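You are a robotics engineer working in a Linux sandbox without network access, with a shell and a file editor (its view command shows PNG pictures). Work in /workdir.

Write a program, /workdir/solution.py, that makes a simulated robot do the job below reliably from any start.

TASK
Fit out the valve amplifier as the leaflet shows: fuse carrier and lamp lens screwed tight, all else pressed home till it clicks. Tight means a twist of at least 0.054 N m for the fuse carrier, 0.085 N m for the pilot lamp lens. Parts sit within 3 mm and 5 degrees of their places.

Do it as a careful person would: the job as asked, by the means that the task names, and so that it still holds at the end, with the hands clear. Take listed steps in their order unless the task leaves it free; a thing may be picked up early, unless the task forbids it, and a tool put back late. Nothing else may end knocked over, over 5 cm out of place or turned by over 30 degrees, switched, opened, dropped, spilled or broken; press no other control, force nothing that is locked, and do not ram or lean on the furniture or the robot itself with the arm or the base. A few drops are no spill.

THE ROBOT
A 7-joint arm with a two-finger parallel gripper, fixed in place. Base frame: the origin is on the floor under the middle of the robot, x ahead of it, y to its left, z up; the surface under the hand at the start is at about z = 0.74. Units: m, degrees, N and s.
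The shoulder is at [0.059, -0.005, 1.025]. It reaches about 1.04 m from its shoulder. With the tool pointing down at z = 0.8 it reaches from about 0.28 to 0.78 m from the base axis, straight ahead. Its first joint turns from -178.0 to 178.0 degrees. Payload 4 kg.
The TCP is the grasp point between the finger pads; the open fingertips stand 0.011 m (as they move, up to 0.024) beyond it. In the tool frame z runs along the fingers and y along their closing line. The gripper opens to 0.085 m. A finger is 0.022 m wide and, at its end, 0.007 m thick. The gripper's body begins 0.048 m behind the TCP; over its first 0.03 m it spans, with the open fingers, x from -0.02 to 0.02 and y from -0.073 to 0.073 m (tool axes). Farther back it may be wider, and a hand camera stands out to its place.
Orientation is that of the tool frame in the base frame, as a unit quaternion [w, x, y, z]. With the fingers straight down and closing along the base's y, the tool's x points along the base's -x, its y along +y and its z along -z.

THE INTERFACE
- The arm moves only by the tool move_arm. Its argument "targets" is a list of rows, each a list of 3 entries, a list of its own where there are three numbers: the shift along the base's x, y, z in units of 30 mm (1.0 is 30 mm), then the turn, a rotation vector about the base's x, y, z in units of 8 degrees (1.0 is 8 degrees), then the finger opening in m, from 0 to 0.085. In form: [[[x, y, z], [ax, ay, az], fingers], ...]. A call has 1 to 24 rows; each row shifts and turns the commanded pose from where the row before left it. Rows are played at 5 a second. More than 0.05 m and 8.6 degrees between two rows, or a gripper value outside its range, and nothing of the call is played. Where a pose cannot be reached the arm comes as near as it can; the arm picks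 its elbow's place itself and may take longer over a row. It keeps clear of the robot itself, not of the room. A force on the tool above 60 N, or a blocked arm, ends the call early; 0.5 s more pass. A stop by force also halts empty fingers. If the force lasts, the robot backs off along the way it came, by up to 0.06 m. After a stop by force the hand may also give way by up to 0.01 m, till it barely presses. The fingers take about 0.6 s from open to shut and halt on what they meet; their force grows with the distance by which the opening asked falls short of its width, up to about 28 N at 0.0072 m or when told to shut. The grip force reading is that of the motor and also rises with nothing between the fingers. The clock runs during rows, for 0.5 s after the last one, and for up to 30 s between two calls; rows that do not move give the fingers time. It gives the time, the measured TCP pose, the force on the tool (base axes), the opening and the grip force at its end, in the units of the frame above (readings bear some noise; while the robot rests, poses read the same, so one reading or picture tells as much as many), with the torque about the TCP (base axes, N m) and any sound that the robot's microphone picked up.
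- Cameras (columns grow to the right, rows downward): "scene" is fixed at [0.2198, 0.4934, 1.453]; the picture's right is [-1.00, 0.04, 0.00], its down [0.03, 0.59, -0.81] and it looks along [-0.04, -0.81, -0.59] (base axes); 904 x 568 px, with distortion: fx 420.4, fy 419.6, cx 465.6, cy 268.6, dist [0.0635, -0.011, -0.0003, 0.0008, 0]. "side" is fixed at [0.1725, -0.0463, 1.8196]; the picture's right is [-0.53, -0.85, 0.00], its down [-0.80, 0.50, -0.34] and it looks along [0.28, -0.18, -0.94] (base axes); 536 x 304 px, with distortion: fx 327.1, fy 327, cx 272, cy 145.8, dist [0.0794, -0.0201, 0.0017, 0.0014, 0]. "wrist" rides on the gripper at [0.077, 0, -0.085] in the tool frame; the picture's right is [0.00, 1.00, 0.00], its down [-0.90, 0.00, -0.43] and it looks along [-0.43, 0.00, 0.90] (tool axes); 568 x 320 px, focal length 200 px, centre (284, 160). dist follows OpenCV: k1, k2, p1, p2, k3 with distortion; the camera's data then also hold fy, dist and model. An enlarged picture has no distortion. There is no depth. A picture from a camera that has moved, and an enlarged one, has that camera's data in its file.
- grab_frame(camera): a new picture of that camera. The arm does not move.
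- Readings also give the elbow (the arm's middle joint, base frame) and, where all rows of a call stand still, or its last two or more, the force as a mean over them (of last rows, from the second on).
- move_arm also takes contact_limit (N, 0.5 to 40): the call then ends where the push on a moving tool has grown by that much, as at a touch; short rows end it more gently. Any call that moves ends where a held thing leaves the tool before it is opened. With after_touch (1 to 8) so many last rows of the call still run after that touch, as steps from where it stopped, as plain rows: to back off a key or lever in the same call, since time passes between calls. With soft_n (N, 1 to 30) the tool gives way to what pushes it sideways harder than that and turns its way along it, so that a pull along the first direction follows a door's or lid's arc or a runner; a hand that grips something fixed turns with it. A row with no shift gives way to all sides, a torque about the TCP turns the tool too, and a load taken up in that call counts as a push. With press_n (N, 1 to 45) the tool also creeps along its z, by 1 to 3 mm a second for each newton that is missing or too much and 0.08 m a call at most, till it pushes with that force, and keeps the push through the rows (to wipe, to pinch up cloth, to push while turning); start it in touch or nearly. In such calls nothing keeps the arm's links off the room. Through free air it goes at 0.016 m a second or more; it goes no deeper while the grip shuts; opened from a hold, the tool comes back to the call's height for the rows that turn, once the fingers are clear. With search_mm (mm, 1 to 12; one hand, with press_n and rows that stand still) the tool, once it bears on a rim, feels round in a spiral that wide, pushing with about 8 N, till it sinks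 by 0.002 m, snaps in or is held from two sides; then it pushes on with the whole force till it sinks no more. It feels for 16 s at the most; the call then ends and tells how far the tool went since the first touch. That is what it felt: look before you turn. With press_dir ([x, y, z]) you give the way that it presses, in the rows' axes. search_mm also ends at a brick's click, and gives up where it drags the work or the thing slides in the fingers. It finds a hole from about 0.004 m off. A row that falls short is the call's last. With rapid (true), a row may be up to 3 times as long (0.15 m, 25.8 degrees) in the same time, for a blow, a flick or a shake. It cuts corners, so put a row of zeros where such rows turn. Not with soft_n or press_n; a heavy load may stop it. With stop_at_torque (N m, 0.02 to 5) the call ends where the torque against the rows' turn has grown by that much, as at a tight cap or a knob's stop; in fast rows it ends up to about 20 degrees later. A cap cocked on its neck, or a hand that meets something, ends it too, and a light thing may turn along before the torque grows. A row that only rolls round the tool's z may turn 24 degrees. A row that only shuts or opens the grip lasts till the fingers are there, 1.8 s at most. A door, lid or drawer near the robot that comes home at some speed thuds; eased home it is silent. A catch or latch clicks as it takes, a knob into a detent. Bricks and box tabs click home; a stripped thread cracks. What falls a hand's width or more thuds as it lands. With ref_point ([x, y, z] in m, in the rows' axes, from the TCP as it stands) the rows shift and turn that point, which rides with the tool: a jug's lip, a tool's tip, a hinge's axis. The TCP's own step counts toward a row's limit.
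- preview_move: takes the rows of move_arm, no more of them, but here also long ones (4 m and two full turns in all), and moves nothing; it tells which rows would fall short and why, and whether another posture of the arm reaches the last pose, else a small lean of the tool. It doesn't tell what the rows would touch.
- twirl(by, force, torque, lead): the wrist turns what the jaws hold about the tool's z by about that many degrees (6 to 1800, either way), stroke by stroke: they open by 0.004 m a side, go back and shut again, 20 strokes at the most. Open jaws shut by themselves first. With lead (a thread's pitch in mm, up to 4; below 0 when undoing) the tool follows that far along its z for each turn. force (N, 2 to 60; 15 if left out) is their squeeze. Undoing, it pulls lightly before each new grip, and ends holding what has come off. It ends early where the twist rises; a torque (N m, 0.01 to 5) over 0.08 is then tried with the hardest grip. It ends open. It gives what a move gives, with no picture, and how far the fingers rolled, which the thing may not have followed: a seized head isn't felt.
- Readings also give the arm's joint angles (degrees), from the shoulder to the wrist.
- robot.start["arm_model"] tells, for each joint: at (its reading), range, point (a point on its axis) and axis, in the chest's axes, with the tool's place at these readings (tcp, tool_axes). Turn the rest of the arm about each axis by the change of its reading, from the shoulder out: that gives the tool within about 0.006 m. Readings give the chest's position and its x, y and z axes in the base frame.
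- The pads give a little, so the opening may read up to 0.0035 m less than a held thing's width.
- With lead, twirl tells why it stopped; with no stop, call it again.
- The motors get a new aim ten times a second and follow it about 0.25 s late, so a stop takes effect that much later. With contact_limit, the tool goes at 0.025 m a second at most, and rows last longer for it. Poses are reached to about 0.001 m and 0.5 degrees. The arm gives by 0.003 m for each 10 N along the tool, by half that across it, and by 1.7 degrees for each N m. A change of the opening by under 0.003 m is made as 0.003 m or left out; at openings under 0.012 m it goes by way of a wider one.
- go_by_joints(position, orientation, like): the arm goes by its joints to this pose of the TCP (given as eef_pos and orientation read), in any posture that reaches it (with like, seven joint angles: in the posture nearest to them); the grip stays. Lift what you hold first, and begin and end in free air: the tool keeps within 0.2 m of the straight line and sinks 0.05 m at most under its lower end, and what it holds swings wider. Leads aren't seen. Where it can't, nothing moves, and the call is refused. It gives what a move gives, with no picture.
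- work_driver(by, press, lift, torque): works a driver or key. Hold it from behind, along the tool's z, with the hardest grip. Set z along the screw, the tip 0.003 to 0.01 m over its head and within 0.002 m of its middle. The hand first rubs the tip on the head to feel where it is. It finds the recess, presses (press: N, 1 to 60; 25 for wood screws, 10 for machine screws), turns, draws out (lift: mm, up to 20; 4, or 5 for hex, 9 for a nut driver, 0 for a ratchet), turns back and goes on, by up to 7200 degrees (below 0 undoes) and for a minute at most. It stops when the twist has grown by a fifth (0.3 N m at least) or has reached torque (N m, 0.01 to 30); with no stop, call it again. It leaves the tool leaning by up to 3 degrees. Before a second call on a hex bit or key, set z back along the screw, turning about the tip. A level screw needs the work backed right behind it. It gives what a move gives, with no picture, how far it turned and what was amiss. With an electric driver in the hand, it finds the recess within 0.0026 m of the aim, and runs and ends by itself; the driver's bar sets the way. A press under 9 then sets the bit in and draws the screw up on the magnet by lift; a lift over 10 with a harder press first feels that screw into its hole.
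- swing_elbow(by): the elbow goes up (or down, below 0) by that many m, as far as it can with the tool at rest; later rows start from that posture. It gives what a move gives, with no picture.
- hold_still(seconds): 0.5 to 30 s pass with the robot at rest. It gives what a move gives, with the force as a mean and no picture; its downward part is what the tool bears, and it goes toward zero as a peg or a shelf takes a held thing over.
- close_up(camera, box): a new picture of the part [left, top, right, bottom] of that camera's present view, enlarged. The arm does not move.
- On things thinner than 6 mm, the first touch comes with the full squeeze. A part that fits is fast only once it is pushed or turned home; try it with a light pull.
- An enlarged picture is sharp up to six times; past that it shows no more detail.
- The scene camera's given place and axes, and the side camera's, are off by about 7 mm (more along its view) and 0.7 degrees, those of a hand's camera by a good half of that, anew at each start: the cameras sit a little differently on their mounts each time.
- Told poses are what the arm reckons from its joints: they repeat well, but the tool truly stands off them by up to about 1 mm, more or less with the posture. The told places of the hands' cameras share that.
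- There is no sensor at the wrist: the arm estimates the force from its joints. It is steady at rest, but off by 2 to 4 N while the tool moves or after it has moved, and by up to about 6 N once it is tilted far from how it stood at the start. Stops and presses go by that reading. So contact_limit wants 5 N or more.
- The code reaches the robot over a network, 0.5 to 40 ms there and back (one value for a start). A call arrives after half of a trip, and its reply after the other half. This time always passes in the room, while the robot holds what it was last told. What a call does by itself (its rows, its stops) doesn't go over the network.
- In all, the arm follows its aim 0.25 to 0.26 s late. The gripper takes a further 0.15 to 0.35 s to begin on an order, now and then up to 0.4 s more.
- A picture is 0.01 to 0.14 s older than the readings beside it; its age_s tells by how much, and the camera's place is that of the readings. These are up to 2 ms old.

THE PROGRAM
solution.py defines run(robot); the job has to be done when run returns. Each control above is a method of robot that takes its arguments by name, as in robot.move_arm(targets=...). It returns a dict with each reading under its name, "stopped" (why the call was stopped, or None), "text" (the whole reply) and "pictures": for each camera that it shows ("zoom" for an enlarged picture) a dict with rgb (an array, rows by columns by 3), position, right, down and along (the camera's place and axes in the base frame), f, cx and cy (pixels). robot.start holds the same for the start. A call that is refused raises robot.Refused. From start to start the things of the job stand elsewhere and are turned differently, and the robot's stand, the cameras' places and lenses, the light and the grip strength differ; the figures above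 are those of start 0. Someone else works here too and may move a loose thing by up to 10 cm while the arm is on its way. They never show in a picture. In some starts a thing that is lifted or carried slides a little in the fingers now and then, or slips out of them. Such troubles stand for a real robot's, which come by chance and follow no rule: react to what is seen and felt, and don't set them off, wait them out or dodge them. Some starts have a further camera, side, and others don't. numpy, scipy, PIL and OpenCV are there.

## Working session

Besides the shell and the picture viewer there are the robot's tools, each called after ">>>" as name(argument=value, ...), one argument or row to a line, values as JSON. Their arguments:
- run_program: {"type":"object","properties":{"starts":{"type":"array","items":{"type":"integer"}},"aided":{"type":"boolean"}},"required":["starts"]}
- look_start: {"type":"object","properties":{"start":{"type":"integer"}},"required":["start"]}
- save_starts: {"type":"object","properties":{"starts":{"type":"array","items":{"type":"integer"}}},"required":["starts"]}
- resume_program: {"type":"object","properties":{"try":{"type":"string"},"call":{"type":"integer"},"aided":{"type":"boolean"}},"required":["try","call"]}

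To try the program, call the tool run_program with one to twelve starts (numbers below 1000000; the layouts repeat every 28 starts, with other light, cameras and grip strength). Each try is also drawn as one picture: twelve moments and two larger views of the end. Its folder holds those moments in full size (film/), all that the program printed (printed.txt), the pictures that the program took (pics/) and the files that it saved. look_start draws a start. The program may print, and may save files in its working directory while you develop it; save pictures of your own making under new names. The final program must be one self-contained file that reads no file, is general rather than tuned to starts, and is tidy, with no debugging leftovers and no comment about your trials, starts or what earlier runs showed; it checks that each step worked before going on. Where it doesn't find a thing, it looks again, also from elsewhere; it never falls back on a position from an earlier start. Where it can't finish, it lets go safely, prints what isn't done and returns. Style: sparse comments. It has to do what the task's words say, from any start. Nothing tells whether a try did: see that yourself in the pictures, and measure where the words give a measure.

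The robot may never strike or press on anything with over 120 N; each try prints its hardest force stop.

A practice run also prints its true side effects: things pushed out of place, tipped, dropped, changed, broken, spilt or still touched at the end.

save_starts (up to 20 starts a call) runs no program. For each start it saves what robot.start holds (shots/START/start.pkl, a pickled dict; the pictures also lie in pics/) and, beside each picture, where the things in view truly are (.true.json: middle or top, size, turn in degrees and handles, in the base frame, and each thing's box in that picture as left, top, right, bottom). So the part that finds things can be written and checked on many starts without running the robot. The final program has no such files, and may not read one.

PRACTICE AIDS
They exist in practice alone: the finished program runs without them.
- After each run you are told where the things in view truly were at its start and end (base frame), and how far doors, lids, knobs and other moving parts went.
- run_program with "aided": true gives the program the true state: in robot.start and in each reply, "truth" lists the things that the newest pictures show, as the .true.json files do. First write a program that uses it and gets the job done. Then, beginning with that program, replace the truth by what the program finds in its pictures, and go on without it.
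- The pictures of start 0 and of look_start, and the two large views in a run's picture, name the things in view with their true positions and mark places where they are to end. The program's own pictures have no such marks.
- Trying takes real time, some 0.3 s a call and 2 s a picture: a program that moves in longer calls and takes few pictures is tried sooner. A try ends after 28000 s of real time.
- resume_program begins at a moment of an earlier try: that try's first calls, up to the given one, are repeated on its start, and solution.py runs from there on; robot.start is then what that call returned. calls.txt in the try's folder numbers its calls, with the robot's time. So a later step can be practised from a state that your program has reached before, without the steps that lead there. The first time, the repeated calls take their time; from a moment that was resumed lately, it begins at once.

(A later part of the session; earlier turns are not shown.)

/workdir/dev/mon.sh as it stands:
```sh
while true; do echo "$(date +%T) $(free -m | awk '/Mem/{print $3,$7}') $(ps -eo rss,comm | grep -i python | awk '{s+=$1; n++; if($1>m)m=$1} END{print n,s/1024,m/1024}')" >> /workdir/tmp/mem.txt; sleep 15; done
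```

>>> run_program(
  starts=[56,57,58,59,60,61,62,63,64,66,68,69],
  aided=true,
)

```text
start 56: the program ran to its end; ended at 1522 s after 762 calls; force stops 0; side effects: none; picture: runs/019_start56/film.png
truly, at the start (base frame, m): valve shield middle [0.677, 0.015, 0.754], turned 132.0 degrees; small valve middle [0.812, -0.027, 0.79], turned -135.0 degrees; valve shield middle [0.629, -0.002, 0.754], turned 106.0 degrees; small valve middle [0.765, -0.074, 0.79], turned -135.0 degrees; fluted knob middle [0.349, -0.325, 0.749], turned 139.0 degrees; valve shield middle [0.819, 0.045, 0.763], turned 70.0 degrees; black-based power valve middle [0.823, -0.266, 0.769], turned -118.0 degrees; black-based power valve middle [0.778, -0.226, 0.769], turned -56.0 degrees; small valve middle [0.718, -0.12, 0.79], turned -135.0 degrees; brown-based rectifier valve middle [0.815, -0.123, 0.804], turned -135.0 degrees; fuse carrier middle [0.273, -0.652, 0.756], turned -41.0 degrees; fluted knob middle [0.169, -0.487, 0.749], turned -92.0 degrees; pilot lamp lens middle [0.214, -0.525, 0.769], turned -135.0 degrees; fluted knob middle [0.147, -0.557, 0.749], turned 1.0 degrees; fluted knob middle [0.238, -0.409, 0.749], turned -51.0 degrees; fluted knob middle [0.288, -0.378, 0.749], turned -15.0 degrees
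truly, at the end (base frame, m): valve shield middle [0.657, -0.257, 0.834], turned 158.0 degrees; small valve middle [0.583, -0.33, 0.833], turned -165.0 degrees; valve shield middle [0.62, -0.293, 0.834], turned -119.0 degrees; small valve middle [0.62, -0.293, 0.833], turned -165.0 degrees; fluted knob middle [0.545, -0.284, 0.816], turned 154.0 degrees; valve shield middle [0.584, -0.33, 0.834], turned -126.0 degrees; black-based power valve middle [0.497, -0.422, 0.838], turned -123.0 degrees; black-based power valve middle [0.544, -0.375, 0.838], turned 105.0 degrees; small valve middle [0.656, -0.257, 0.833], turned -151.0 degrees; brown-based rectifier valve middle [0.582, -0.442, 0.845], turned -165.0 degrees; fuse carrier middle [0.542, -0.481, 0.804], turned 0.0 degrees; fluted knob middle [0.579, -0.25, 0.816], turned -48.0 degrees; pilot lamp lens middle [0.443, -0.385, 0.819], turned -99.0 degrees; fluted knob middle [0.511, -0.318, 0.816], turned 76.0 degrees; fluted knob middle [0.613, -0.216, 0.816], turned -4.0 degrees; fluted knob middle [0.477, -0.352, 0.816], turned 0.0 degrees
0 open; {}

start 57: the program ran to its end; ended at 1561 s after 756 calls; force stops 0; side effects: none; picture: runs/019_start57/film.png
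truly, at the start (base frame, m): valve shield middle [0.728, 0.081, 0.754], turned -147.0 degrees; small valve middle [0.812, -0.027, 0.79], turned -135.0 degrees; valve shield middle [0.764, 0.02, 0.784], turned -135.0 degrees; small valve middle [0.765, -0.074, 0.79], turned -135.0 degrees; fluted knob middle [0.16, -0.467, 0.749], turned -43.0 degrees; valve shield middle [0.55, 0.016, 0.754], turned 139.0 degrees; black-based power valve middle [0.954, -0.08, 0.755], turned 29.0 degrees; black-based power valve middle [0.676, -0.141, 0.77], turned 132.0 degrees; small valve middle [0.718, -0.12, 0.79], turned -135.0 degrees; brown-based rectifier valve middle [0.571, -0.069, 0.758], turned 153.0 degrees; fuse carrier middle [0.342, -0.653, 0.778], turned -135.0 degrees; pilot bulb middle [0.299, -0.61, 0.788], turned -135.0 degrees; fluted knob middle [0.239, -0.419, 0.749], turned -71.0 degrees; pilot lamp lens middle [0.344, -0.426, 0.769], turned 41.0 degrees; fluted knob middle [0.264, -0.394, 0.75], turned 14.0 degrees; fluted knob middle [0.33, -0.337, 0.749], turned -35.0 degrees
truly, at the end (base frame, m): valve shield middle [0.62, -0.294, 0.834], turned -149.0 degrees; small valve middle [0.583, -0.33, 0.833], turned -165.0 degrees; valve shield middle [0.657, -0.257, 0.834], turned -164.0 degrees; small valve middle [0.657, -0.257, 0.833], turned -165.0 degrees; fluted knob middle [0.578, -0.25, 0.816], turned 2.0 degrees; valve shield middle [0.583, -0.33, 0.834], turned 7.0 degrees; black-based power valve middle [0.497, -0.422, 0.838], turned 51.0 degrees; black-based power valve middle [0.543, -0.376, 0.838], turned -159.0 degrees; small valve middle [0.62, -0.293, 0.833], turned -151.0 degrees; brown-based rectifier valve middle [0.582, -0.442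, 0.845], turned 109.0 degrees; fuse carrier middle [0.542, -0.482, 0.804], turned -114.0 degrees; fluted knob middle [0.545, -0.284, 0.816], turned 4.0 degrees; pilot lamp lens middle [0.443, -0.385, 0.819], turned 33.0 degrees; fluted knob middle [0.511, -0.318, 0.816], turned 164.0 degrees; fluted knob middle [0.612, -0.216, 0.816], turned -4.0 degrees; fluted knob middle [0.477, -0.352, 0.816], turned -74.0 degrees
0 open; {'valve shield, ECC83 1: a valve shield is not where it was': 1, '(press_on)': 1, 'valve shield, ECC83 3: a valve shield seems to have been moved': 1}

start 58: the program ran to its end; ended at 1436 s after 724 calls; force stops 0; side effects: none; picture: runs/019_start58/film.png
truly, at the start (base frame, m): valve shield middle [0.214, 0.6, 0.784], turned -45.0 degrees; small valve middle [0.168, 0.741, 0.79], turned -45.0 degrees; valve shield middle [0.146, 0.531, 0.754], turned -89.0 degrees; small valve middle [0.215, 0.694, 0.79], turned -45.0 degrees; fluted knob middle [0.493, 0.243, 0.749], turned 156.0 degrees; valve shield middle [0.046, 0.644, 0.754], turned 104.0 degrees; black-based power valve middle [0.218, 0.791, 0.797], turned -45.0 degrees; black-based power valve middle [0.351, 0.673, 0.77], turned -133.0 degrees; small valve middle [0.262, 0.648, 0.79], turned -45.0 degrees; brown-based rectifier valve middle [0.264, 0.744, 0.804], turned -45.0 degrees; fuse carrier middle [0.77, 0.146, 0.749], turned -136.0 degrees; pilot bulb middle [0.752, 0.229, 0.788], turned -45.0 degrees; fluted knob middle [0.7, 0.075, 0.749], turned 47.0 degrees; pilot lamp lens middle [0.593, 0.13, 0.755], turned 89.0 degrees; fluted knob middle [0.55, 0.191, 0.749], turned -68.0 degrees; fluted knob middle [0.547, 0.272, 0.763], turned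 -109.0 degrees
truly, at the end (base frame, m): valve shield middle [0.398, 0.586, 0.834], turned -61.0 degrees; small valve middle [0.471, 0.513, 0.833], turned -76.0 degrees; valve shield middle [0.435, 0.549, 0.834], turned -50.0 degrees; small valve middle [0.434, 0.549, 0.833], turned -61.0 degrees; fluted knob middle [0.391, 0.508, 0.816], turned -175.0 degrees; valve shield middle [0.471, 0.513, 0.834], turned -127.0 degrees; black-based power valve middle [0.517, 0.473, 0.838], turned -89.0 degrees; black-based power valve middle [0.563, 0.426, 0.838], turned -73.0 degrees; small valve middle [0.398, 0.586, 0.833], turned -61.0 degrees; brown-based rectifier valve middle [0.583, 0.511, 0.845], turned -75.0 degrees; fuse carrier middle [0.623, 0.472, 0.804], turned 84.0 degrees; fluted knob middle [0.459, 0.44, 0.816], turned 104.0 degrees; pilot lamp lens middle [0.526, 0.373, 0.819], turned 125.0 degrees; fluted knob middle [0.425, 0.474, 0.816], turned -38.0 degrees; fluted knob middle [0.493, 0.406, 0.816], turned -111.0 degrees; fluted knob middle [0.358, 0.542, 0.816], turned 1.0 degrees
0 open; {}

start 59: the program ran to its end; ended at 1323 s after 663 calls; force stops 0; side effects: none; picture: runs/019_start59/film.png
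truly, at the start (base frame, m): valve shield middle [0.521, -0.1, 0.754], turned -129.0 degrees; small valve middle [0.741, -0.098, 0.79], turned -135.0 degrees; valve shield middle [0.62, -0.003, 0.754], turned -37.0 degrees; small valve middle [0.694, -0.144, 0.79], turned -135.0 degrees; fluted knob middle [0.261, -0.466, 0.763], turned 92.0 degrees; valve shield middle [0.583, -0.048, 0.754], turned 2.0 degrees; black-based power valve middle [0.879, -0.138, 0.762], turned 7.0 degrees; black-based power valve middle [0.697, -0.24, 0.797], turned -135.0 degrees; small valve middle [0.648, -0.191, 0.79], turned -135.0 degrees; brown-based rectifier valve middle [0.744, -0.194, 0.804], turned -135.0 degrees; fuse carrier middle [0.204, -0.743, 0.749], turned -97.0 degrees; pilot bulb middle [0.228, -0.681, 0.788], turned -135.0 degrees; fluted knob middle [0.185, -0.499, 0.749], turned -179.0 degrees; pilot lamp lens middle [0.288, -0.426, 0.769], turned 118.0 degrees; fluted knob middle [0.117, -0.526, 0.749], turned 116.0 degrees; fluted knob middle [0.204, -0.416, 0.749], turned 98.0 degrees
truly, at the end (base frame, m): valve shield middle [0.586, -0.327, 0.834], turned 149.0 degrees; small valve middle [0.513, -0.401, 0.833], turned -166.0 degrees; valve shield middle [0.513, -0.401, 0.834], turned 162.0 degrees; small valve middle [0.586, -0.327, 0.833], turned -151.0 degrees; fluted knob middle [0.474, -0.355, 0.816], turned 107.0 degrees; valve shield middle [0.55, -0.364, 0.834], turned 121.0 degrees; black-based power valve middle [0.426, -0.493, 0.838], turned 68.0 degrees; black-based power valve middle [0.473, -0.446, 0.838], turned -164.0 degrees; small valve middle [0.549, -0.364, 0.833], turned -150.0 degrees; brown-based rectifier valve middle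 [0.512, -0.513, 0.845], turned -165.0 degrees; fuse carrier middle [0.472, -0.552, 0.804], turned 38.0 degrees; fluted knob middle [0.44, -0.389, 0.816], turned -163.0 degrees; pilot lamp lens middle [0.373, -0.456, 0.819], turned 124.0 degrees; fluted knob middle [0.508, -0.321, 0.816], turned 175.0 degrees; fluted knob middle [0.406, -0.423, 0.816], turned 127.0 degrees; fluted knob middle [0.542, -0.287, 0.816], turned -91.0 degrees
0 open; {}

start 60: the program ran to its end; ended at 1679 s after 781 calls; force stops 0; side effects: none; picture: runs/019_start60/film.png
truly, at the start (base frame, m): valve shield middle [0.621, 0.023, 0.754], turned 120.0 degrees; small valve middle [0.812, -0.027, 0.79], turned -135.0 degrees; valve shield middle [0.67, 0.061, 0.754], turned 113.0 degrees; small valve middle [0.765, -0.074, 0.79], turned -135.0 degrees; fluted knob middle [0.206, -0.467, 0.749], turned -15.0 degrees; valve shield middle [0.642, -0.009, 0.754], turned 107.0 degrees; black-based power valve middle [1.002, -0.078, 0.755], turned 158.0 degrees; black-based power valve middle [0.677, -0.154, 0.77], turned 140.0 degrees; small valve middle [0.718, -0.12, 0.79], turned -135.0 degrees; brown-based rectifier valve middle [0.815, -0.123, 0.804], turned -135.0 degrees; fuse carrier middle [0.336, -0.743, 0.749], turned -110.0 degrees; pilot bulb middle [0.299, -0.61, 0.788], turned -135.0 degrees; fluted knob middle [0.276, -0.393, 0.749], turned -42.0 degrees; pilot lamp lens middle [0.197, -0.6, 0.755], turned -1.0 degrees; fluted knob middle [0.15, -0.549, 0.749], turned 152.0 degrees; fluted knob middle [0.346, -0.416, 0.763], turned 70.0 degrees
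truly, at the end (base frame, m): valve shield middle [0.62, -0.294, 0.834], turned 110.0 degrees; small valve middle [0.584, -0.33, 0.833], turned -165.0 degrees; valve shield middle [0.657, -0.257, 0.834], turned -122.0 degrees; small valve middle [0.657, -0.257, 0.833], turned -165.0 degrees; fluted knob middle [0.545, -0.284, 0.816], turned 31.0 degrees; valve shield middle [0.584, -0.33, 0.834], turned -117.0 degrees; black-based power valve middle [0.544, -0.375, 0.838], turned -65.0 degrees; black-based power valve middle [0.497, -0.422, 0.838], turned -172.0 degrees; small valve middle [0.62, -0.293, 0.833], turned -150.0 degrees; brown-based rectifier valve middle [0.582, -0.442, 0.845], turned -165.0 degrees; fuse carrier middle [0.543, -0.482, 0.804], turned 11.0 degrees; fluted knob middle [0.579, -0.25, 0.816], turned -12.0 degrees; pilot lamp lens middle [0.444, -0.385, 0.819], turned 68.0 degrees; fluted knob middle [0.511, -0.318, 0.816], turned -118.0 degrees; fluted knob middle [0.477, -0.352, 0.816], turned 55.0 degrees; fluted knob middle [0.612, -0.216, 0.816], turned 33.0 degrees
0 open; {'cream knob, dial 5: a cream knob seems to have been moved': 1, "power valve, right 6V6: the power valve is out of the hand's reach": 2, 'handle, left grommets: the handle slipped out': 1}

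start 61: the program ran to its end; ended at 1352 s after 678 calls; force stops 0; side effects: none; picture: runs/019_start61/film.png
truly, at the start (base frame, m): valve shield middle [0.621, 0.005, 0.754], turned -153.0 degrees; small valve middle [0.776, -0.062, 0.79], turned -135.0 degrees; valve shield middle [0.645, 0.093, 0.754], turned 116.0 degrees; small valve middle [0.73, -0.109, 0.79], turned -135.0 degrees; fluted knob middle [0.201, -0.412, 0.749], turned -43.0 degrees; valve shield middle [0.575, -0.053, 0.754], turned -11.0 degrees; black-based power valve middle [0.826, -0.112, 0.797], turned -135.0 degrees; black-based power valve middle [0.557, -0.127, 0.755], turned 153.0 degrees; small valve middle [0.683, -0.156, 0.79], turned -135.0 degrees; brown-based rectifier valve middle [0.779, -0.158, 0.804], turned -135.0 degrees; fuse carrier middle [0.241, -0.723, 0.749], turned 16.0 degrees; pilot bulb middle [0.264, -0.646, 0.788], turned -135.0 degrees; fluted knob middle [0.111, -0.582, 0.749], turned -61.0 degrees; pilot lamp lens middle [0.26, -0.397, 0.755], turned -83.0 degrees; fluted knob middle [0.163, -0.455, 0.749], turned 74.0 degrees; fluted knob middle [0.161, -0.531, 0.749], turned -29.0 degrees
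truly, at the end (base frame, m): valve shield middle [0.622, -0.292, 0.834], turned 112.0 degrees; small valve middle [0.548, -0.366, 0.832], turned -165.0 degrees; valve shield middle [0.548, -0.366, 0.834], turned 147.0 degrees; small valve middle [0.585, -0.329, 0.833], turned -150.0 degrees; fluted knob middle [0.543, -0.286, 0.816], turned 1.0 degrees; valve shield middle [0.585, -0.329, 0.834], turned 128.0 degrees; black-based power valve middle [0.508, -0.411, 0.838], turned -165.0 degrees; black-based power valve middle [0.461, -0.457, 0.838], turned 127.0 degrees; small valve middle [0.622, -0.292, 0.833], turned -151.0 degrees; brown-based rectifier valve middle [0.546, -0.477, 0.845], turned -164.0 degrees; fuse carrier middle [0.507, -0.517, 0.804], turned 129.0 degrees; fluted knob middle [0.475, -0.354, 0.816], turned 28.0 degrees; pilot lamp lens middle [0.408, -0.421, 0.819], turned -61.0 degrees; fluted knob middle [0.509, -0.32, 0.816], turned 120.0 degrees; fluted knob middle [0.441, -0.387, 0.816], turned -30.0 degrees; fluted knob middle [0.577, -0.252, 0.816], turned 57.0 degrees
0 open; {}

start 62: the program ran to its end; ended at 1695 s after 855 calls; force stops 0; side effects: none; picture: runs/019_start62/film.png
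truly, at the start (base frame, m): valve shield middle [0.652, -0.071, 0.754], turned 77.0 degrees; small valve middle [0.812, -0.098, 0.79], turned -135.0 degrees; valve shield middle [0.682, -0.026, 0.754], turned 105.0 degrees; small valve middle [0.765, -0.144, 0.79], turned -135.0 degrees; fluted knob middle [0.36, -0.537, 0.763], turned 118.0 degrees; valve shield middle [0.718, -0.097, 0.784], turned -135.0 degrees; black-based power valve middle [0.607, -0.196, 0.769], turned -29.0 degrees; black-based power valve middle [0.775, -0.301, 0.769], turned -78.0 degrees; small valve middle [0.718, -0.191, 0.79], turned -135.0 degrees; brown-based rectifier valve middle [0.815, -0.194, 0.804], turned -135.0 degrees; fuse carrier middle [0.492, -0.664, 0.763], turned -91.0 degrees; pilot bulb middle [0.299, -0.681, 0.788], turned -135.0 degrees; fluted knob middle [0.193, -0.476, 0.749], turned -119.0 degrees; pilot lamp lens middle [0.25, -0.501, 0.755], turned 31.0 degrees; fluted knob middle [0.298, -0.395, 0.749], turned -149.0 degrees; fluted knob middle [0.229, -0.451, 0.749], turned 167.0 degrees
truly, at the end (base frame, m): valve shield middle [0.583, -0.401, 0.834], turned -2.0 degrees; small valve middle [0.583, -0.4, 0.833], turned -165.0 degrees; valve shield middle [0.62, -0.364, 0.834], turned 84.0 degrees; small valve middle [0.62, -0.364, 0.833], turned -149.0 degrees; fluted knob middle [0.545, -0.355, 0.816], turned 148.0 degrees; valve shield middle [0.657, -0.327, 0.834], turned -151.0 degrees; black-based power valve middle [0.497, -0.493, 0.838], turned 139.0 degrees; black-based power valve middle [0.544, -0.446, 0.838], turned -157.0 degrees; small valve middle [0.657, -0.327, 0.833], turned -151.0 degrees; brown-based rectifier valve middle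 [0.582, -0.513, 0.845], turned -165.0 degrees; fuse carrier middle [0.542, -0.552, 0.804], turned 18.0 degrees; fluted knob middle [0.511, -0.389, 0.816], turned -89.0 degrees; pilot lamp lens middle [0.443, -0.456, 0.819], turned 53.0 degrees; fluted knob middle [0.579, -0.321, 0.816], turned -119.0 degrees; fluted knob middle [0.613, -0.287, 0.816], turned -147.0 degrees; fluted knob middle [0.477, -0.423, 0.816], turned -29.0 degrees
0 open; {'handle, left grommets: a handle seems to have been moved': 1}

start 63: the program ran to its end; ended at 2454 s after 1220 calls; force stops 0; side effects: none; picture: runs/019_start63/film.png
truly, at the start (base frame, m): valve shield middle [0.214, 0.6, 0.784], turned -45.0 degrees; small valve middle [0.168, 0.741, 0.79], turned -45.0 degrees; valve shield middle [0.186, 0.541, 0.754], turned -86.0 degrees; small valve middle [0.215, 0.694, 0.79], turned -45.0 degrees; fluted knob middle [0.681, 0.083, 0.749], turned -45.0 degrees; valve shield middle [0.074, 0.601, 0.754], turned -14.0 degrees; black-based power valve middle [0.264, 0.53, 0.769], turned 39.0 degrees; black-based power valve middle [0.387, 0.729, 0.769], turned 106.0 degrees; small valve middle [0.262, 0.648, 0.79], turned -45.0 degrees; brown-based rectifier valve middle [0.264, 0.744, 0.804], turned -45.0 degrees; fuse carrier middle [0.794, 0.271, 0.778], turned -45.0 degrees; pilot bulb middle [0.752, 0.229, 0.788], turned -45.0 degrees; fluted knob middle [0.497, 0.303, 0.763], turned -65.0 degrees; pilot lamp lens middle [0.503, 0.2, 0.755], turned -171.0 degrees; fluted knob middle [0.622, 0.13, 0.749], turned -143.0 degrees; fluted knob middle [0.567, 0.147, 0.749], turned 110.0 degrees
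truly, at the end (base frame, m): valve shield middle [0.398, 0.585, 0.834], turned -47.0 degrees; small valve middle [0.47, 0.511, 0.833], turned -44.0 degrees; valve shield middle [0.434, 0.548, 0.834], turned -40.0 degrees; small valve middle [0.398, 0.585, 0.833], turned -62.0 degrees; fluted knob middle [0.458, 0.438, 0.816], turned -57.0 degrees; valve shield middle [0.471, 0.511, 0.834], turned 7.0 degrees; black-based power valve middle [0.515, 0.47, 0.838], turned -178.0 degrees; black-based power valve middle [0.562, 0.423, 0.838], turned -36.0 degrees; small valve middle [0.434, 0.548, 0.833], turned -64.0 degrees; brown-based rectifier valve middle [0.583, 0.509, 0.845], turned -74.0 degrees; fuse carrier middle [0.622, 0.468, 0.804], turned 19.0 degrees; fluted knob middle [0.391, 0.507, 0.816], turned -35.0 degrees; pilot lamp lens middle [0.524, 0.37, 0.819], turned 21.0 degrees; fluted knob middle [0.424, 0.472, 0.816], turned -113.0 degrees; fluted knob middle [0.491, 0.404, 0.816], turned 140.0 degrees; fluted knob middle [0.357, 0.541, 0.816], turned -10.0 degrees
0 open; {'fuse carrier, FUSE: a fuse carrier seems to have been moved': 1, 'black knob, dial 3: a black knob seems to have been moved': 1, 'black knob, dial 3: a black knob is not where it was': 1, 'small valve, ECC83 3: it does not find its way in': 1, 'small valve, ECC83 3: it does not stand in its seat': 1, 'valve shield, ECC83 1: a valve shield is not where it was': 2, 'valve shield, ECC83 3: the valve shield slipped out': 1, 'handle, right grommets: a handle seems to have been moved': 1, 'handle, r

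start 64: the program ran to its end; ended at 1457 s after 733 calls; force stops 0; side effects: none; picture: runs/019_start64/film.png
truly, at the start (base frame, m): valve shield middle [0.713, 0.059, 0.754], turned -53.0 degrees; small valve middle [0.812, -0.027, 0.79], turned -135.0 degrees; valve shield middle [0.645, -0.011, 0.754], turned 12.0 degrees; small valve middle [0.765, -0.074, 0.79], turned -135.0 degrees; fluted knob middle [0.277, -0.382, 0.749], turned -64.0 degrees; valve shield middle [0.612, -0.023, 0.754], turned 179.0 degrees; black-based power valve middle [0.861, -0.076, 0.797], turned -135.0 degrees; black-based power valve middle [0.768, -0.17, 0.797], turned -135.0 degrees; small valve middle [0.718, -0.12, 0.79], turned -135.0 degrees; brown-based rectifier valve middle [0.815, -0.123, 0.804], turned -135.0 degrees; fuse carrier middle [0.32, -0.73, 0.749], turned -56.0 degrees; pilot bulb middle [0.299, -0.61, 0.788], turned -135.0 degrees; fluted knob middle [0.234, -0.457, 0.755], turned 142.0 degrees; pilot lamp lens middle [0.193, -0.603, 0.755], turned -74.0 degrees; fluted knob middle [0.343, -0.438, 0.763], turned 147.0 degrees; fluted knob middle [0.122, -0.487, 0.749], turned 23.0 degrees
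truly, at the end (base frame, m): valve shield middle [0.657, -0.257, 0.834], turned 76.0 degrees; small valve middle [0.583, -0.33, 0.833], turned -165.0 degrees; valve shield middle [0.62, -0.294, 0.834], turned 28.0 degrees; small valve middle [0.62, -0.293, 0.833], turned -165.0 degrees; fluted knob middle [0.579, -0.25, 0.816], turned -35.0 degrees; valve shield middle [0.584, -0.33, 0.834], turned -121.0 degrees; black-based power valve middle [0.497, -0.422, 0.838], turned -150.0 degrees; black-based power valve middle [0.544, -0.375, 0.838], turned -165.0 degrees; small valve middle [0.657, -0.256, 0.833], turned -150.0 degrees; brown-based rectifier valve middle [0.582, -0.442, 0.845], turned -165.0 degrees; fuse carrier middle [0.543, -0.482, 0.804], turned 19.0 degrees; fluted knob middle [0.511, -0.318, 0.816], turned 94.0 degrees; pilot lamp lens middle [0.444, -0.386, 0.819], turned -20.0 degrees; fluted knob middle [0.545, -0.284, 0.816], turned 178.0 degrees; fluted knob middle [0.612, -0.216, 0.816], turned 98.0 degrees; fluted knob middle [0.477, -0.352, 0.816], turned 123.0 degrees
0 open; {}

start 66: the program ran to its end; ended at 1293 s after 634 calls; force stops 0; side effects: none; picture: runs/019_start66/film.png
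truly, at the start (base frame, m): valve shield middle [0.636, -0.108, 0.784], turned -135.0 degrees; small valve middle [0.776, -0.062, 0.79], turned -135.0 degrees; valve shield middle [0.656, 0.05, 0.754], turned -155.0 degrees; small valve middle [0.73, -0.109, 0.79], turned -135.0 degrees; fluted knob middle [0.207, -0.421, 0.749], turned 48.0 degrees; valve shield middle [0.581, -0.075, 0.754], turned 6.0 degrees; black-based power valve middle [0.678, -0.226, 0.791], turned 147.0 degrees; black-based power valve middle [0.744, -0.262, 0.769], turned -73.0 degrees; small valve middle [0.683, -0.156, 0.79], turned -135.0 degrees; brown-based rectifier valve middle [0.779, -0.158, 0.804], turned -135.0 degrees; fuse carrier middle [0.306, -0.688, 0.778], turned -135.0 degrees; pilot bulb middle [0.264, -0.646, 0.788], turned -135.0 degrees; fluted knob middle [0.088, -0.525, 0.749], turned 33.0 degrees; pilot lamp lens middle [0.122, -0.598, 0.755], turned -87.0 degrees; fluted knob middle [0.239, -0.45, 0.749], turned -159.0 degrees; fluted knob middle [0.164, -0.505, 0.749], turned 111.0 degrees
truly, at the end (base frame, m): valve shield middle [0.622, -0.292, 0.834], turned -150.0 degrees; small valve middle [0.585, -0.329, 0.833], turned -165.0 degrees; valve shield middle [0.585, -0.329, 0.834], turned -157.0 degrees; small valve middle [0.548, -0.366, 0.833], turned -153.0 degrees; fluted knob middle [0.509, -0.32, 0.816], turned 93.0 degrees; valve shield middle [0.548, -0.366, 0.834], turned 164.0 degrees; black-based power valve middle [0.508, -0.411, 0.838], turned 100.0 degrees; black-based power valve middle [0.462, -0.457, 0.838], turned -139.0 degrees; small valve middle [0.622, -0.292, 0.833], turned -151.0 degrees; brown-based rectifier valve middle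 [0.547, -0.477, 0.845], turned -164.0 degrees; fuse carrier middle [0.507, -0.517, 0.804], turned -100.0 degrees; fluted knob middle [0.543, -0.286, 0.816], turned 92.0 degrees; pilot lamp lens middle [0.408, -0.421, 0.819], turned -20.0 degrees; fluted knob middle [0.475, -0.354, 0.816], turned -159.0 degrees; fluted knob middle [0.577, -0.252, 0.816], turned 156.0 degrees; fluted knob middle [0.441, -0.388, 0.816], turned -113.0 degrees
0 open; {}

start 68: the program ran to its end; ended at 1448 s after 722 calls; force stops 0; side effects: none; picture: runs/019_start68/film.png
truly, at the start (base frame, m): valve shield middle [0.6, -0.144, 0.784], turned -135.0 degrees; small valve middle [0.741, -0.098, 0.79], turned -135.0 degrees; valve shield middle [0.584, -0.013, 0.754], turned -31.0 degrees; small valve middle [0.694, -0.144, 0.79], turned -135.0 degrees; fluted knob middle [0.303, -0.518, 0.763], turned -4.0 degrees; valve shield middle [0.518, -0.121, 0.754], turned 171.0 degrees; black-based power valve middle [0.791, -0.147, 0.797], turned -135.0 degrees; black-based power valve middle [0.76, -0.353, 0.77], turned 140.0 degrees; small valve middle [0.648, -0.191, 0.79], turned -135.0 degrees; brown-based rectifier valve middle [0.928, -0.112, 0.758], turned -3.0 degrees; fuse carrier middle [0.207, -0.76, 0.749], turned -74.0 degrees; pilot bulb middle [0.228, -0.681, 0.788], turned -135.0 degrees; fluted knob middle [0.052, -0.571, 0.749], turned -92.0 degrees; pilot lamp lens middle [0.113, -0.559, 0.752], turned 35.0 degrees; fluted knob middle [0.142, -0.496, 0.749], turned -68.0 degrees; fluted knob middle [0.217, -0.381, 0.749], turned -108.0 degrees
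truly, at the end (base frame, m): valve shield middle [0.586, -0.327, 0.834], turned -150.0 degrees; small valve middle [0.512, -0.401, 0.833], turned -165.0 degrees; valve shield middle [0.513, -0.401, 0.834], turned -124.0 degrees; small valve middle [0.549, -0.364, 0.833], turned -150.0 degrees; fluted knob middle [0.44, -0.389, 0.816], turned 43.0 degrees; valve shield middle [0.549, -0.364, 0.834], turned 69.0 degrees; black-based power valve middle [0.473, -0.446, 0.838], turned -165.0 degrees; black-based power valve middle [0.425, -0.492, 0.838], turned 169.0 degrees; small valve middle [0.586, -0.327, 0.833], turned -151.0 degrees; brown-based rectifier valve middle [0.51, -0.512, 0.845], turned -11.0 degrees; fuse carrier middle [0.471, -0.552, 0.804], turned 39.0 degrees; fluted knob middle [0.508, -0.321, 0.816], turned -31.0 degrees; pilot lamp lens middle [0.372, -0.456, 0.819], turned -8.0 degrees; fluted knob middle [0.474, -0.355, 0.816], turned -38.0 degrees; fluted knob middle [0.542, -0.287, 0.816], turned -62.0 degrees; fluted knob middle [0.406, -0.423, 0.816], turned -27.0 degrees
0 open; {}

start 69: the program ran to its end; ended at 1648 s after 811 calls; force stops 0; side effects: none; picture: runs/019_start69/film.png
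truly, at the start (base frame, m): valve shield middle [0.123, 0.619, 0.754], turned 150.0 degrees; small valve middle [0.168, 0.741, 0.79], turned -45.0 degrees; valve shield middle [0.07, 0.606, 0.754], turned -139.0 degrees; small valve middle [0.215, 0.694, 0.79], turned -45.0 degrees; fluted knob middle [0.517, 0.163, 0.749], turned -74.0 degrees; valve shield middle [0.052, 0.693, 0.754], turned -110.0 degrees; black-based power valve middle [0.369, 0.711, 0.769], turned 169.0 degrees; black-based power valve middle [0.409, 0.755, 0.769], turned -169.0 degrees; small valve middle [0.262, 0.648, 0.79], turned -45.0 degrees; brown-based rectifier valve middle [0.216, 0.518, 0.762], turned 166.0 degrees; fuse carrier middle [0.816, 0.202, 0.749], turned -4.0 degrees; pilot bulb middle [0.752, 0.229, 0.788], turned -45.0 degrees; fluted knob middle [0.488, 0.202, 0.749], turned -114.0 degrees; pilot lamp lens middle [0.53, 0.22, 0.755], turned -35.0 degrees; fluted knob middle [0.593, 0.119, 0.749], turned -78.0 degrees; fluted knob middle [0.63, 0.059, 0.749], turned -104.0 degrees
truly, at the end (base frame, m): valve shield middle [0.471, 0.513, 0.834], turned -22.0 degrees; small valve middle [0.471, 0.513, 0.833], turned -75.0 degrees; valve shield middle [0.435, 0.55, 0.834], turned -31.0 degrees; small valve middle [0.435, 0.55, 0.833], turned -61.0 degrees; fluted knob middle [0.425, 0.474, 0.816], turned -44.0 degrees; valve shield middle [0.398, 0.586, 0.834], turned -61.0 degrees; black-based power valve middle [0.516, 0.473, 0.838], turned -96.0 degrees; black-based power valve middle [0.563, 0.426, 0.838], turned -83.0 degrees; small valve middle [0.398, 0.586, 0.833], turned -61.0 degrees; brown-based rectifier valve middle [0.583, 0.511, 0.845], turned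 178.0 degrees; fuse carrier middle [0.623, 0.472, 0.804], turned 104.0 degrees; fluted knob middle [0.459, 0.44, 0.816], turned -99.0 degrees; pilot lamp lens middle [0.526, 0.373, 0.819], turned -15.0 degrees; fluted knob middle [0.391, 0.508, 0.816], turned -34.0 degrees; fluted knob middle [0.493, 0.406, 0.816], turned -60.0 degrees; fluted knob middle [0.358, 0.542, 0.816], turned -18.0 degrees
0 open; {'fuse carrier, FUSE: the fingers missed the fuse carrier': 1}
```

```bash
cd /workdir && pkill -f mon.sh; sort -k2 -n tmp/mem.txt | tail -2; dev/S 019; grep -h END runs/019_*/log.txt | cut -c1-60; grep PRINT runs/019_start63/log.txt
```

```text
09:27:38 2947 1037 25 3454.9 334.973
09:27:08 3012 972 25 3505.18 333.539
019_start56 search 3 put 4 | s0 held#4 [-0.6, -1.2, -0.9] t9; s3 held#20 [0.2, -0.6, 3.1] t0; s9 done#45 [-1.8, -0.9, -0.1] t0; s12 held#56 [-3.4, 1.0, 0.9] t0; s13 held#62 [-2.9, 0.6, 1.3] t1; s15 held#72 [-2.2, -1.1, 0.7] t0
019_start57 search 0 put 1 | s15 held#70 [-2.6, 0.9, 0.0] t3; s15 done#71 [-2.0, 0.4, -0.2] t3
019_start58 search 3 put 2 | s0 done#5 [-0.5, -2.1, 0.1] t0; s1 held#10 [-1.2, -0.4, 2.8] t2; s1 done#13 [-0.2, -1.9, 0.1] t0; s6 held#32 [-0.6, -2.9, 0.0] t1; s7 held#36 [-0.3, -2.2, -1.9] t0; s12 held#56 [-1.6, 2.6, 4.2] t2; s14 held#64 [-1.2, -2.0, 1.0] t0; s15 held#68 [-1.0, -1.9, 2.1] t0; s16 held#74 [-2.4, 0.7, 3.6] t0
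019_start59 search 0 put 0 | s1 held#8 [0.1, 3.1, 0.6] t2
019_start60 search 3 put 2 | s1 done#11 [-1.8, 0.6, 0.4] t0; s10 done#48 [-1.2, 0.8, 1.1] t0; s12 held#55 [-1.1, 1.9, 5.6] t1; s13 held#59 [-2.1, 0.5, -3.0] t2
019_start61 search 1 put 1 | s8 done#41 [0.8, -1.3, 1.0] t0
019_start62 search 2 put 7 | 
019_start63 search 5 put 2 | s1 held#12 [-2.8, 0.3, -1.8] t3; s1 done#15 [-3.2, 2.3, 0.2] t0; s2 done#19 [-1.0, 2.9, 0.4] t0; s6 held#38 [-0.8, 0.2, 4.1] t0; s6 done#39 [-1.3, 1.3, -0.1] t0; s7 done#43 [-0.6, 2.1, -0.1] t0; s8 done#47 [-2.0, -0.4, -0.1] t1; s9 done#51 [-2.3, -0.3, -0.1] t0; s10 held#54 [-2.9, -0.0, -1.9] t1; s10 held#57 [-3.2, 3.5, -3.4] t1; s10 held#61 [-1.4, 0.8, 9.7] t3; s11 held#67 [-4.1, 3.9, -4.3] t1; s11 held#74 [-3.2, 3.0, -1.6] t1; s11 done#75 [-2.0, -0.4, 0.4] t0; s12 held#78 [-1.4, 2.8, 2.7] t1; s13 held#85 [-2.5, 0.8, 3.6] t2; s13 done#86 [-1.9, 0.5, 0.4] t0; s14 held#89 [-3.1, -0.7, -1.6] t0; s14 done#90 [-3.4, 0.1, -0.1] t3; s15 held#93 [-4.3, 3.2, 6.2] t1; s15 done#94 [-2.0, 2.4, -0.1] t2; s16 held#97 [-2.1, 1.6, 7.5] t1; s16 done#98 [-2.5, 2.5, -0.1] t0
019_start64 search 2 put 3 | s0 done#5 [-1.8, 1.6, 0.3] t0; s1 done#13 [-2.5, 1.0, 0.3] t0; s2 done#17 [-2.5, 0.9, 0.5] t0; s3 done#21 [-1.8, 1.5, -0.0] t0; s4 done#25 [-1.9, 1.5, -0.0] t0; s6 held#32 [-2.1, 1.7, -0.9] t1; s8 held#42 [-2.4, 1.1, 0.3] t0; s8 done#43 [-2.0, 0.6, -0.0] t1; s9 done#47 [-1.6, 1.4, -0.0] t0; s10 done#51 [-1.9, 1.4, -0.0] t0; s11 held#54 [-1.7, 2.2, -0.3] t1; s11 done#55 [-2.0, 0.6, 0.5] t0; s12 done#61 [-1.6, 1.4, 0.5] t0; s14 held#68 [-2.8, 0.9, 0.2] t0; s14 done#69 [-1.9, 1.0, -0.0] t0; s16 done#77 [-1.8, 1.3, -0.0] t0
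019_start66 search 2 put 0 | s8 done#37 [2.0, -0.5, 0.4] t0; s9 done#41 [1.6, -0.6, -0.6] t0; s11 done#49 [2.0, -0.5, -0.1] t0; s14 held#60 [1.0, -0.8, -0.7] t4; s14 done#61 [2.9, -1.2, -0.6] t2; s16 held#68 [2.4, -0.3, 0.9] t1; s16 done#69 [2.2, -0.3, -0.6] t0
019_start68 search 2 put 2 | s0 held#4 [0.1, -0.8, 2.6] t0; s2 held#16 [-0.4, 0.3, 3.0] t0; s12 held#58 [-2.6, 0.8, -0.5] t1; s13 held#62 [0.2, 1.2, 2.5] t1; s14 held#68 [-2.0, 1.0, 2.5] t4; s14 done#69 [-0.8, 1.9, -0.2] t3; s16 held#76 [-0.4, 2.4, 3.1] t1
019_start69 search 2 put 2 | s0 done#5 [-1.9, -0.4, 0.1] t0; s1 done#16 [-2.0, -0.3, 0.1] t0; s5 held#31 [-2.0, 0.6, -1.4] t0; s8 done#44 [-2.1, -0.2, -0.2] t1; s9 done#48 [-2.5, -0.1, -0.2] t0; s10 done#52 [-2.1, 0.7, -0.2] t1; s11 held#55 [-2.6, 1.1, 1.5] t1; s11 done#56 [-2.1, -0.2, 0.3] t0; s12 done#60 [-1.8, -0.8, 0.3] t0; s14 held#67 [-2.6, 1.9, -1.1] t1; s15 held#73 [-2.3, 1.2, -0.9] t1; s16 held#77 [-2.4, 1.5, 1.5] t1; s16 done#78 [-2.0, 0.7, -0.2] t1
END sim 1522 real 1525 calls 762 cpu 209 wait {'go_by_joints
END sim 1561 real 1565 calls 756 cpu 219 wait {'go_by_joints
END sim 1436 real 1558 calls 724 cpu 182 wait {'go_by_joints
END sim 1323 real 1402 calls 663 cpu 176 wait {'go_by_joints
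END sim 1679 real 1680 calls 781 cpu 263 wait {'go_by_joints
END sim 1352 real 1390 calls 678 cpu 175 wait {'go_by_joints
END sim 1695 real 1645 calls 855 cpu 241 wait {'go_by_joints
END sim 2454 real 2352 calls 1220 cpu 312 wait {'go_by_joint
END sim 1457 real 1488 calls 733 cpu 191 wait {'go_by_joints
END sim 1293 real 1366 calls 634 cpu 179 wait {'go_by_joints
END sim 1448 real 1495 calls 722 cpu 183 wait {'go_by_joints
END sim 1648 real 1666 calls 811 cpu 221 wait {'go_by_joints
PRINT fuse carrier, FUSE: a fuse carrier seems to have been moved
PRINT black knob, dial 3: a black knob seems to have been moved
PRINT black knob, dial 3: a black knob is not where it was
PRINT small valve, ECC83 3: it does not find its way in
PRINT small valve, ECC83 3: it does not stand in its seat
PRINT valve shield, ECC83 1: a valve shield is not where it was
PRINT valve shield, ECC83 1: a valve shield is not where it was
PRINT valve shield, ECC83 3: the valve shield slipped out
PRINT handle, right grommets: a handle seems to have been moved
PRINT handle, right grommets: a handle is not where it was
```

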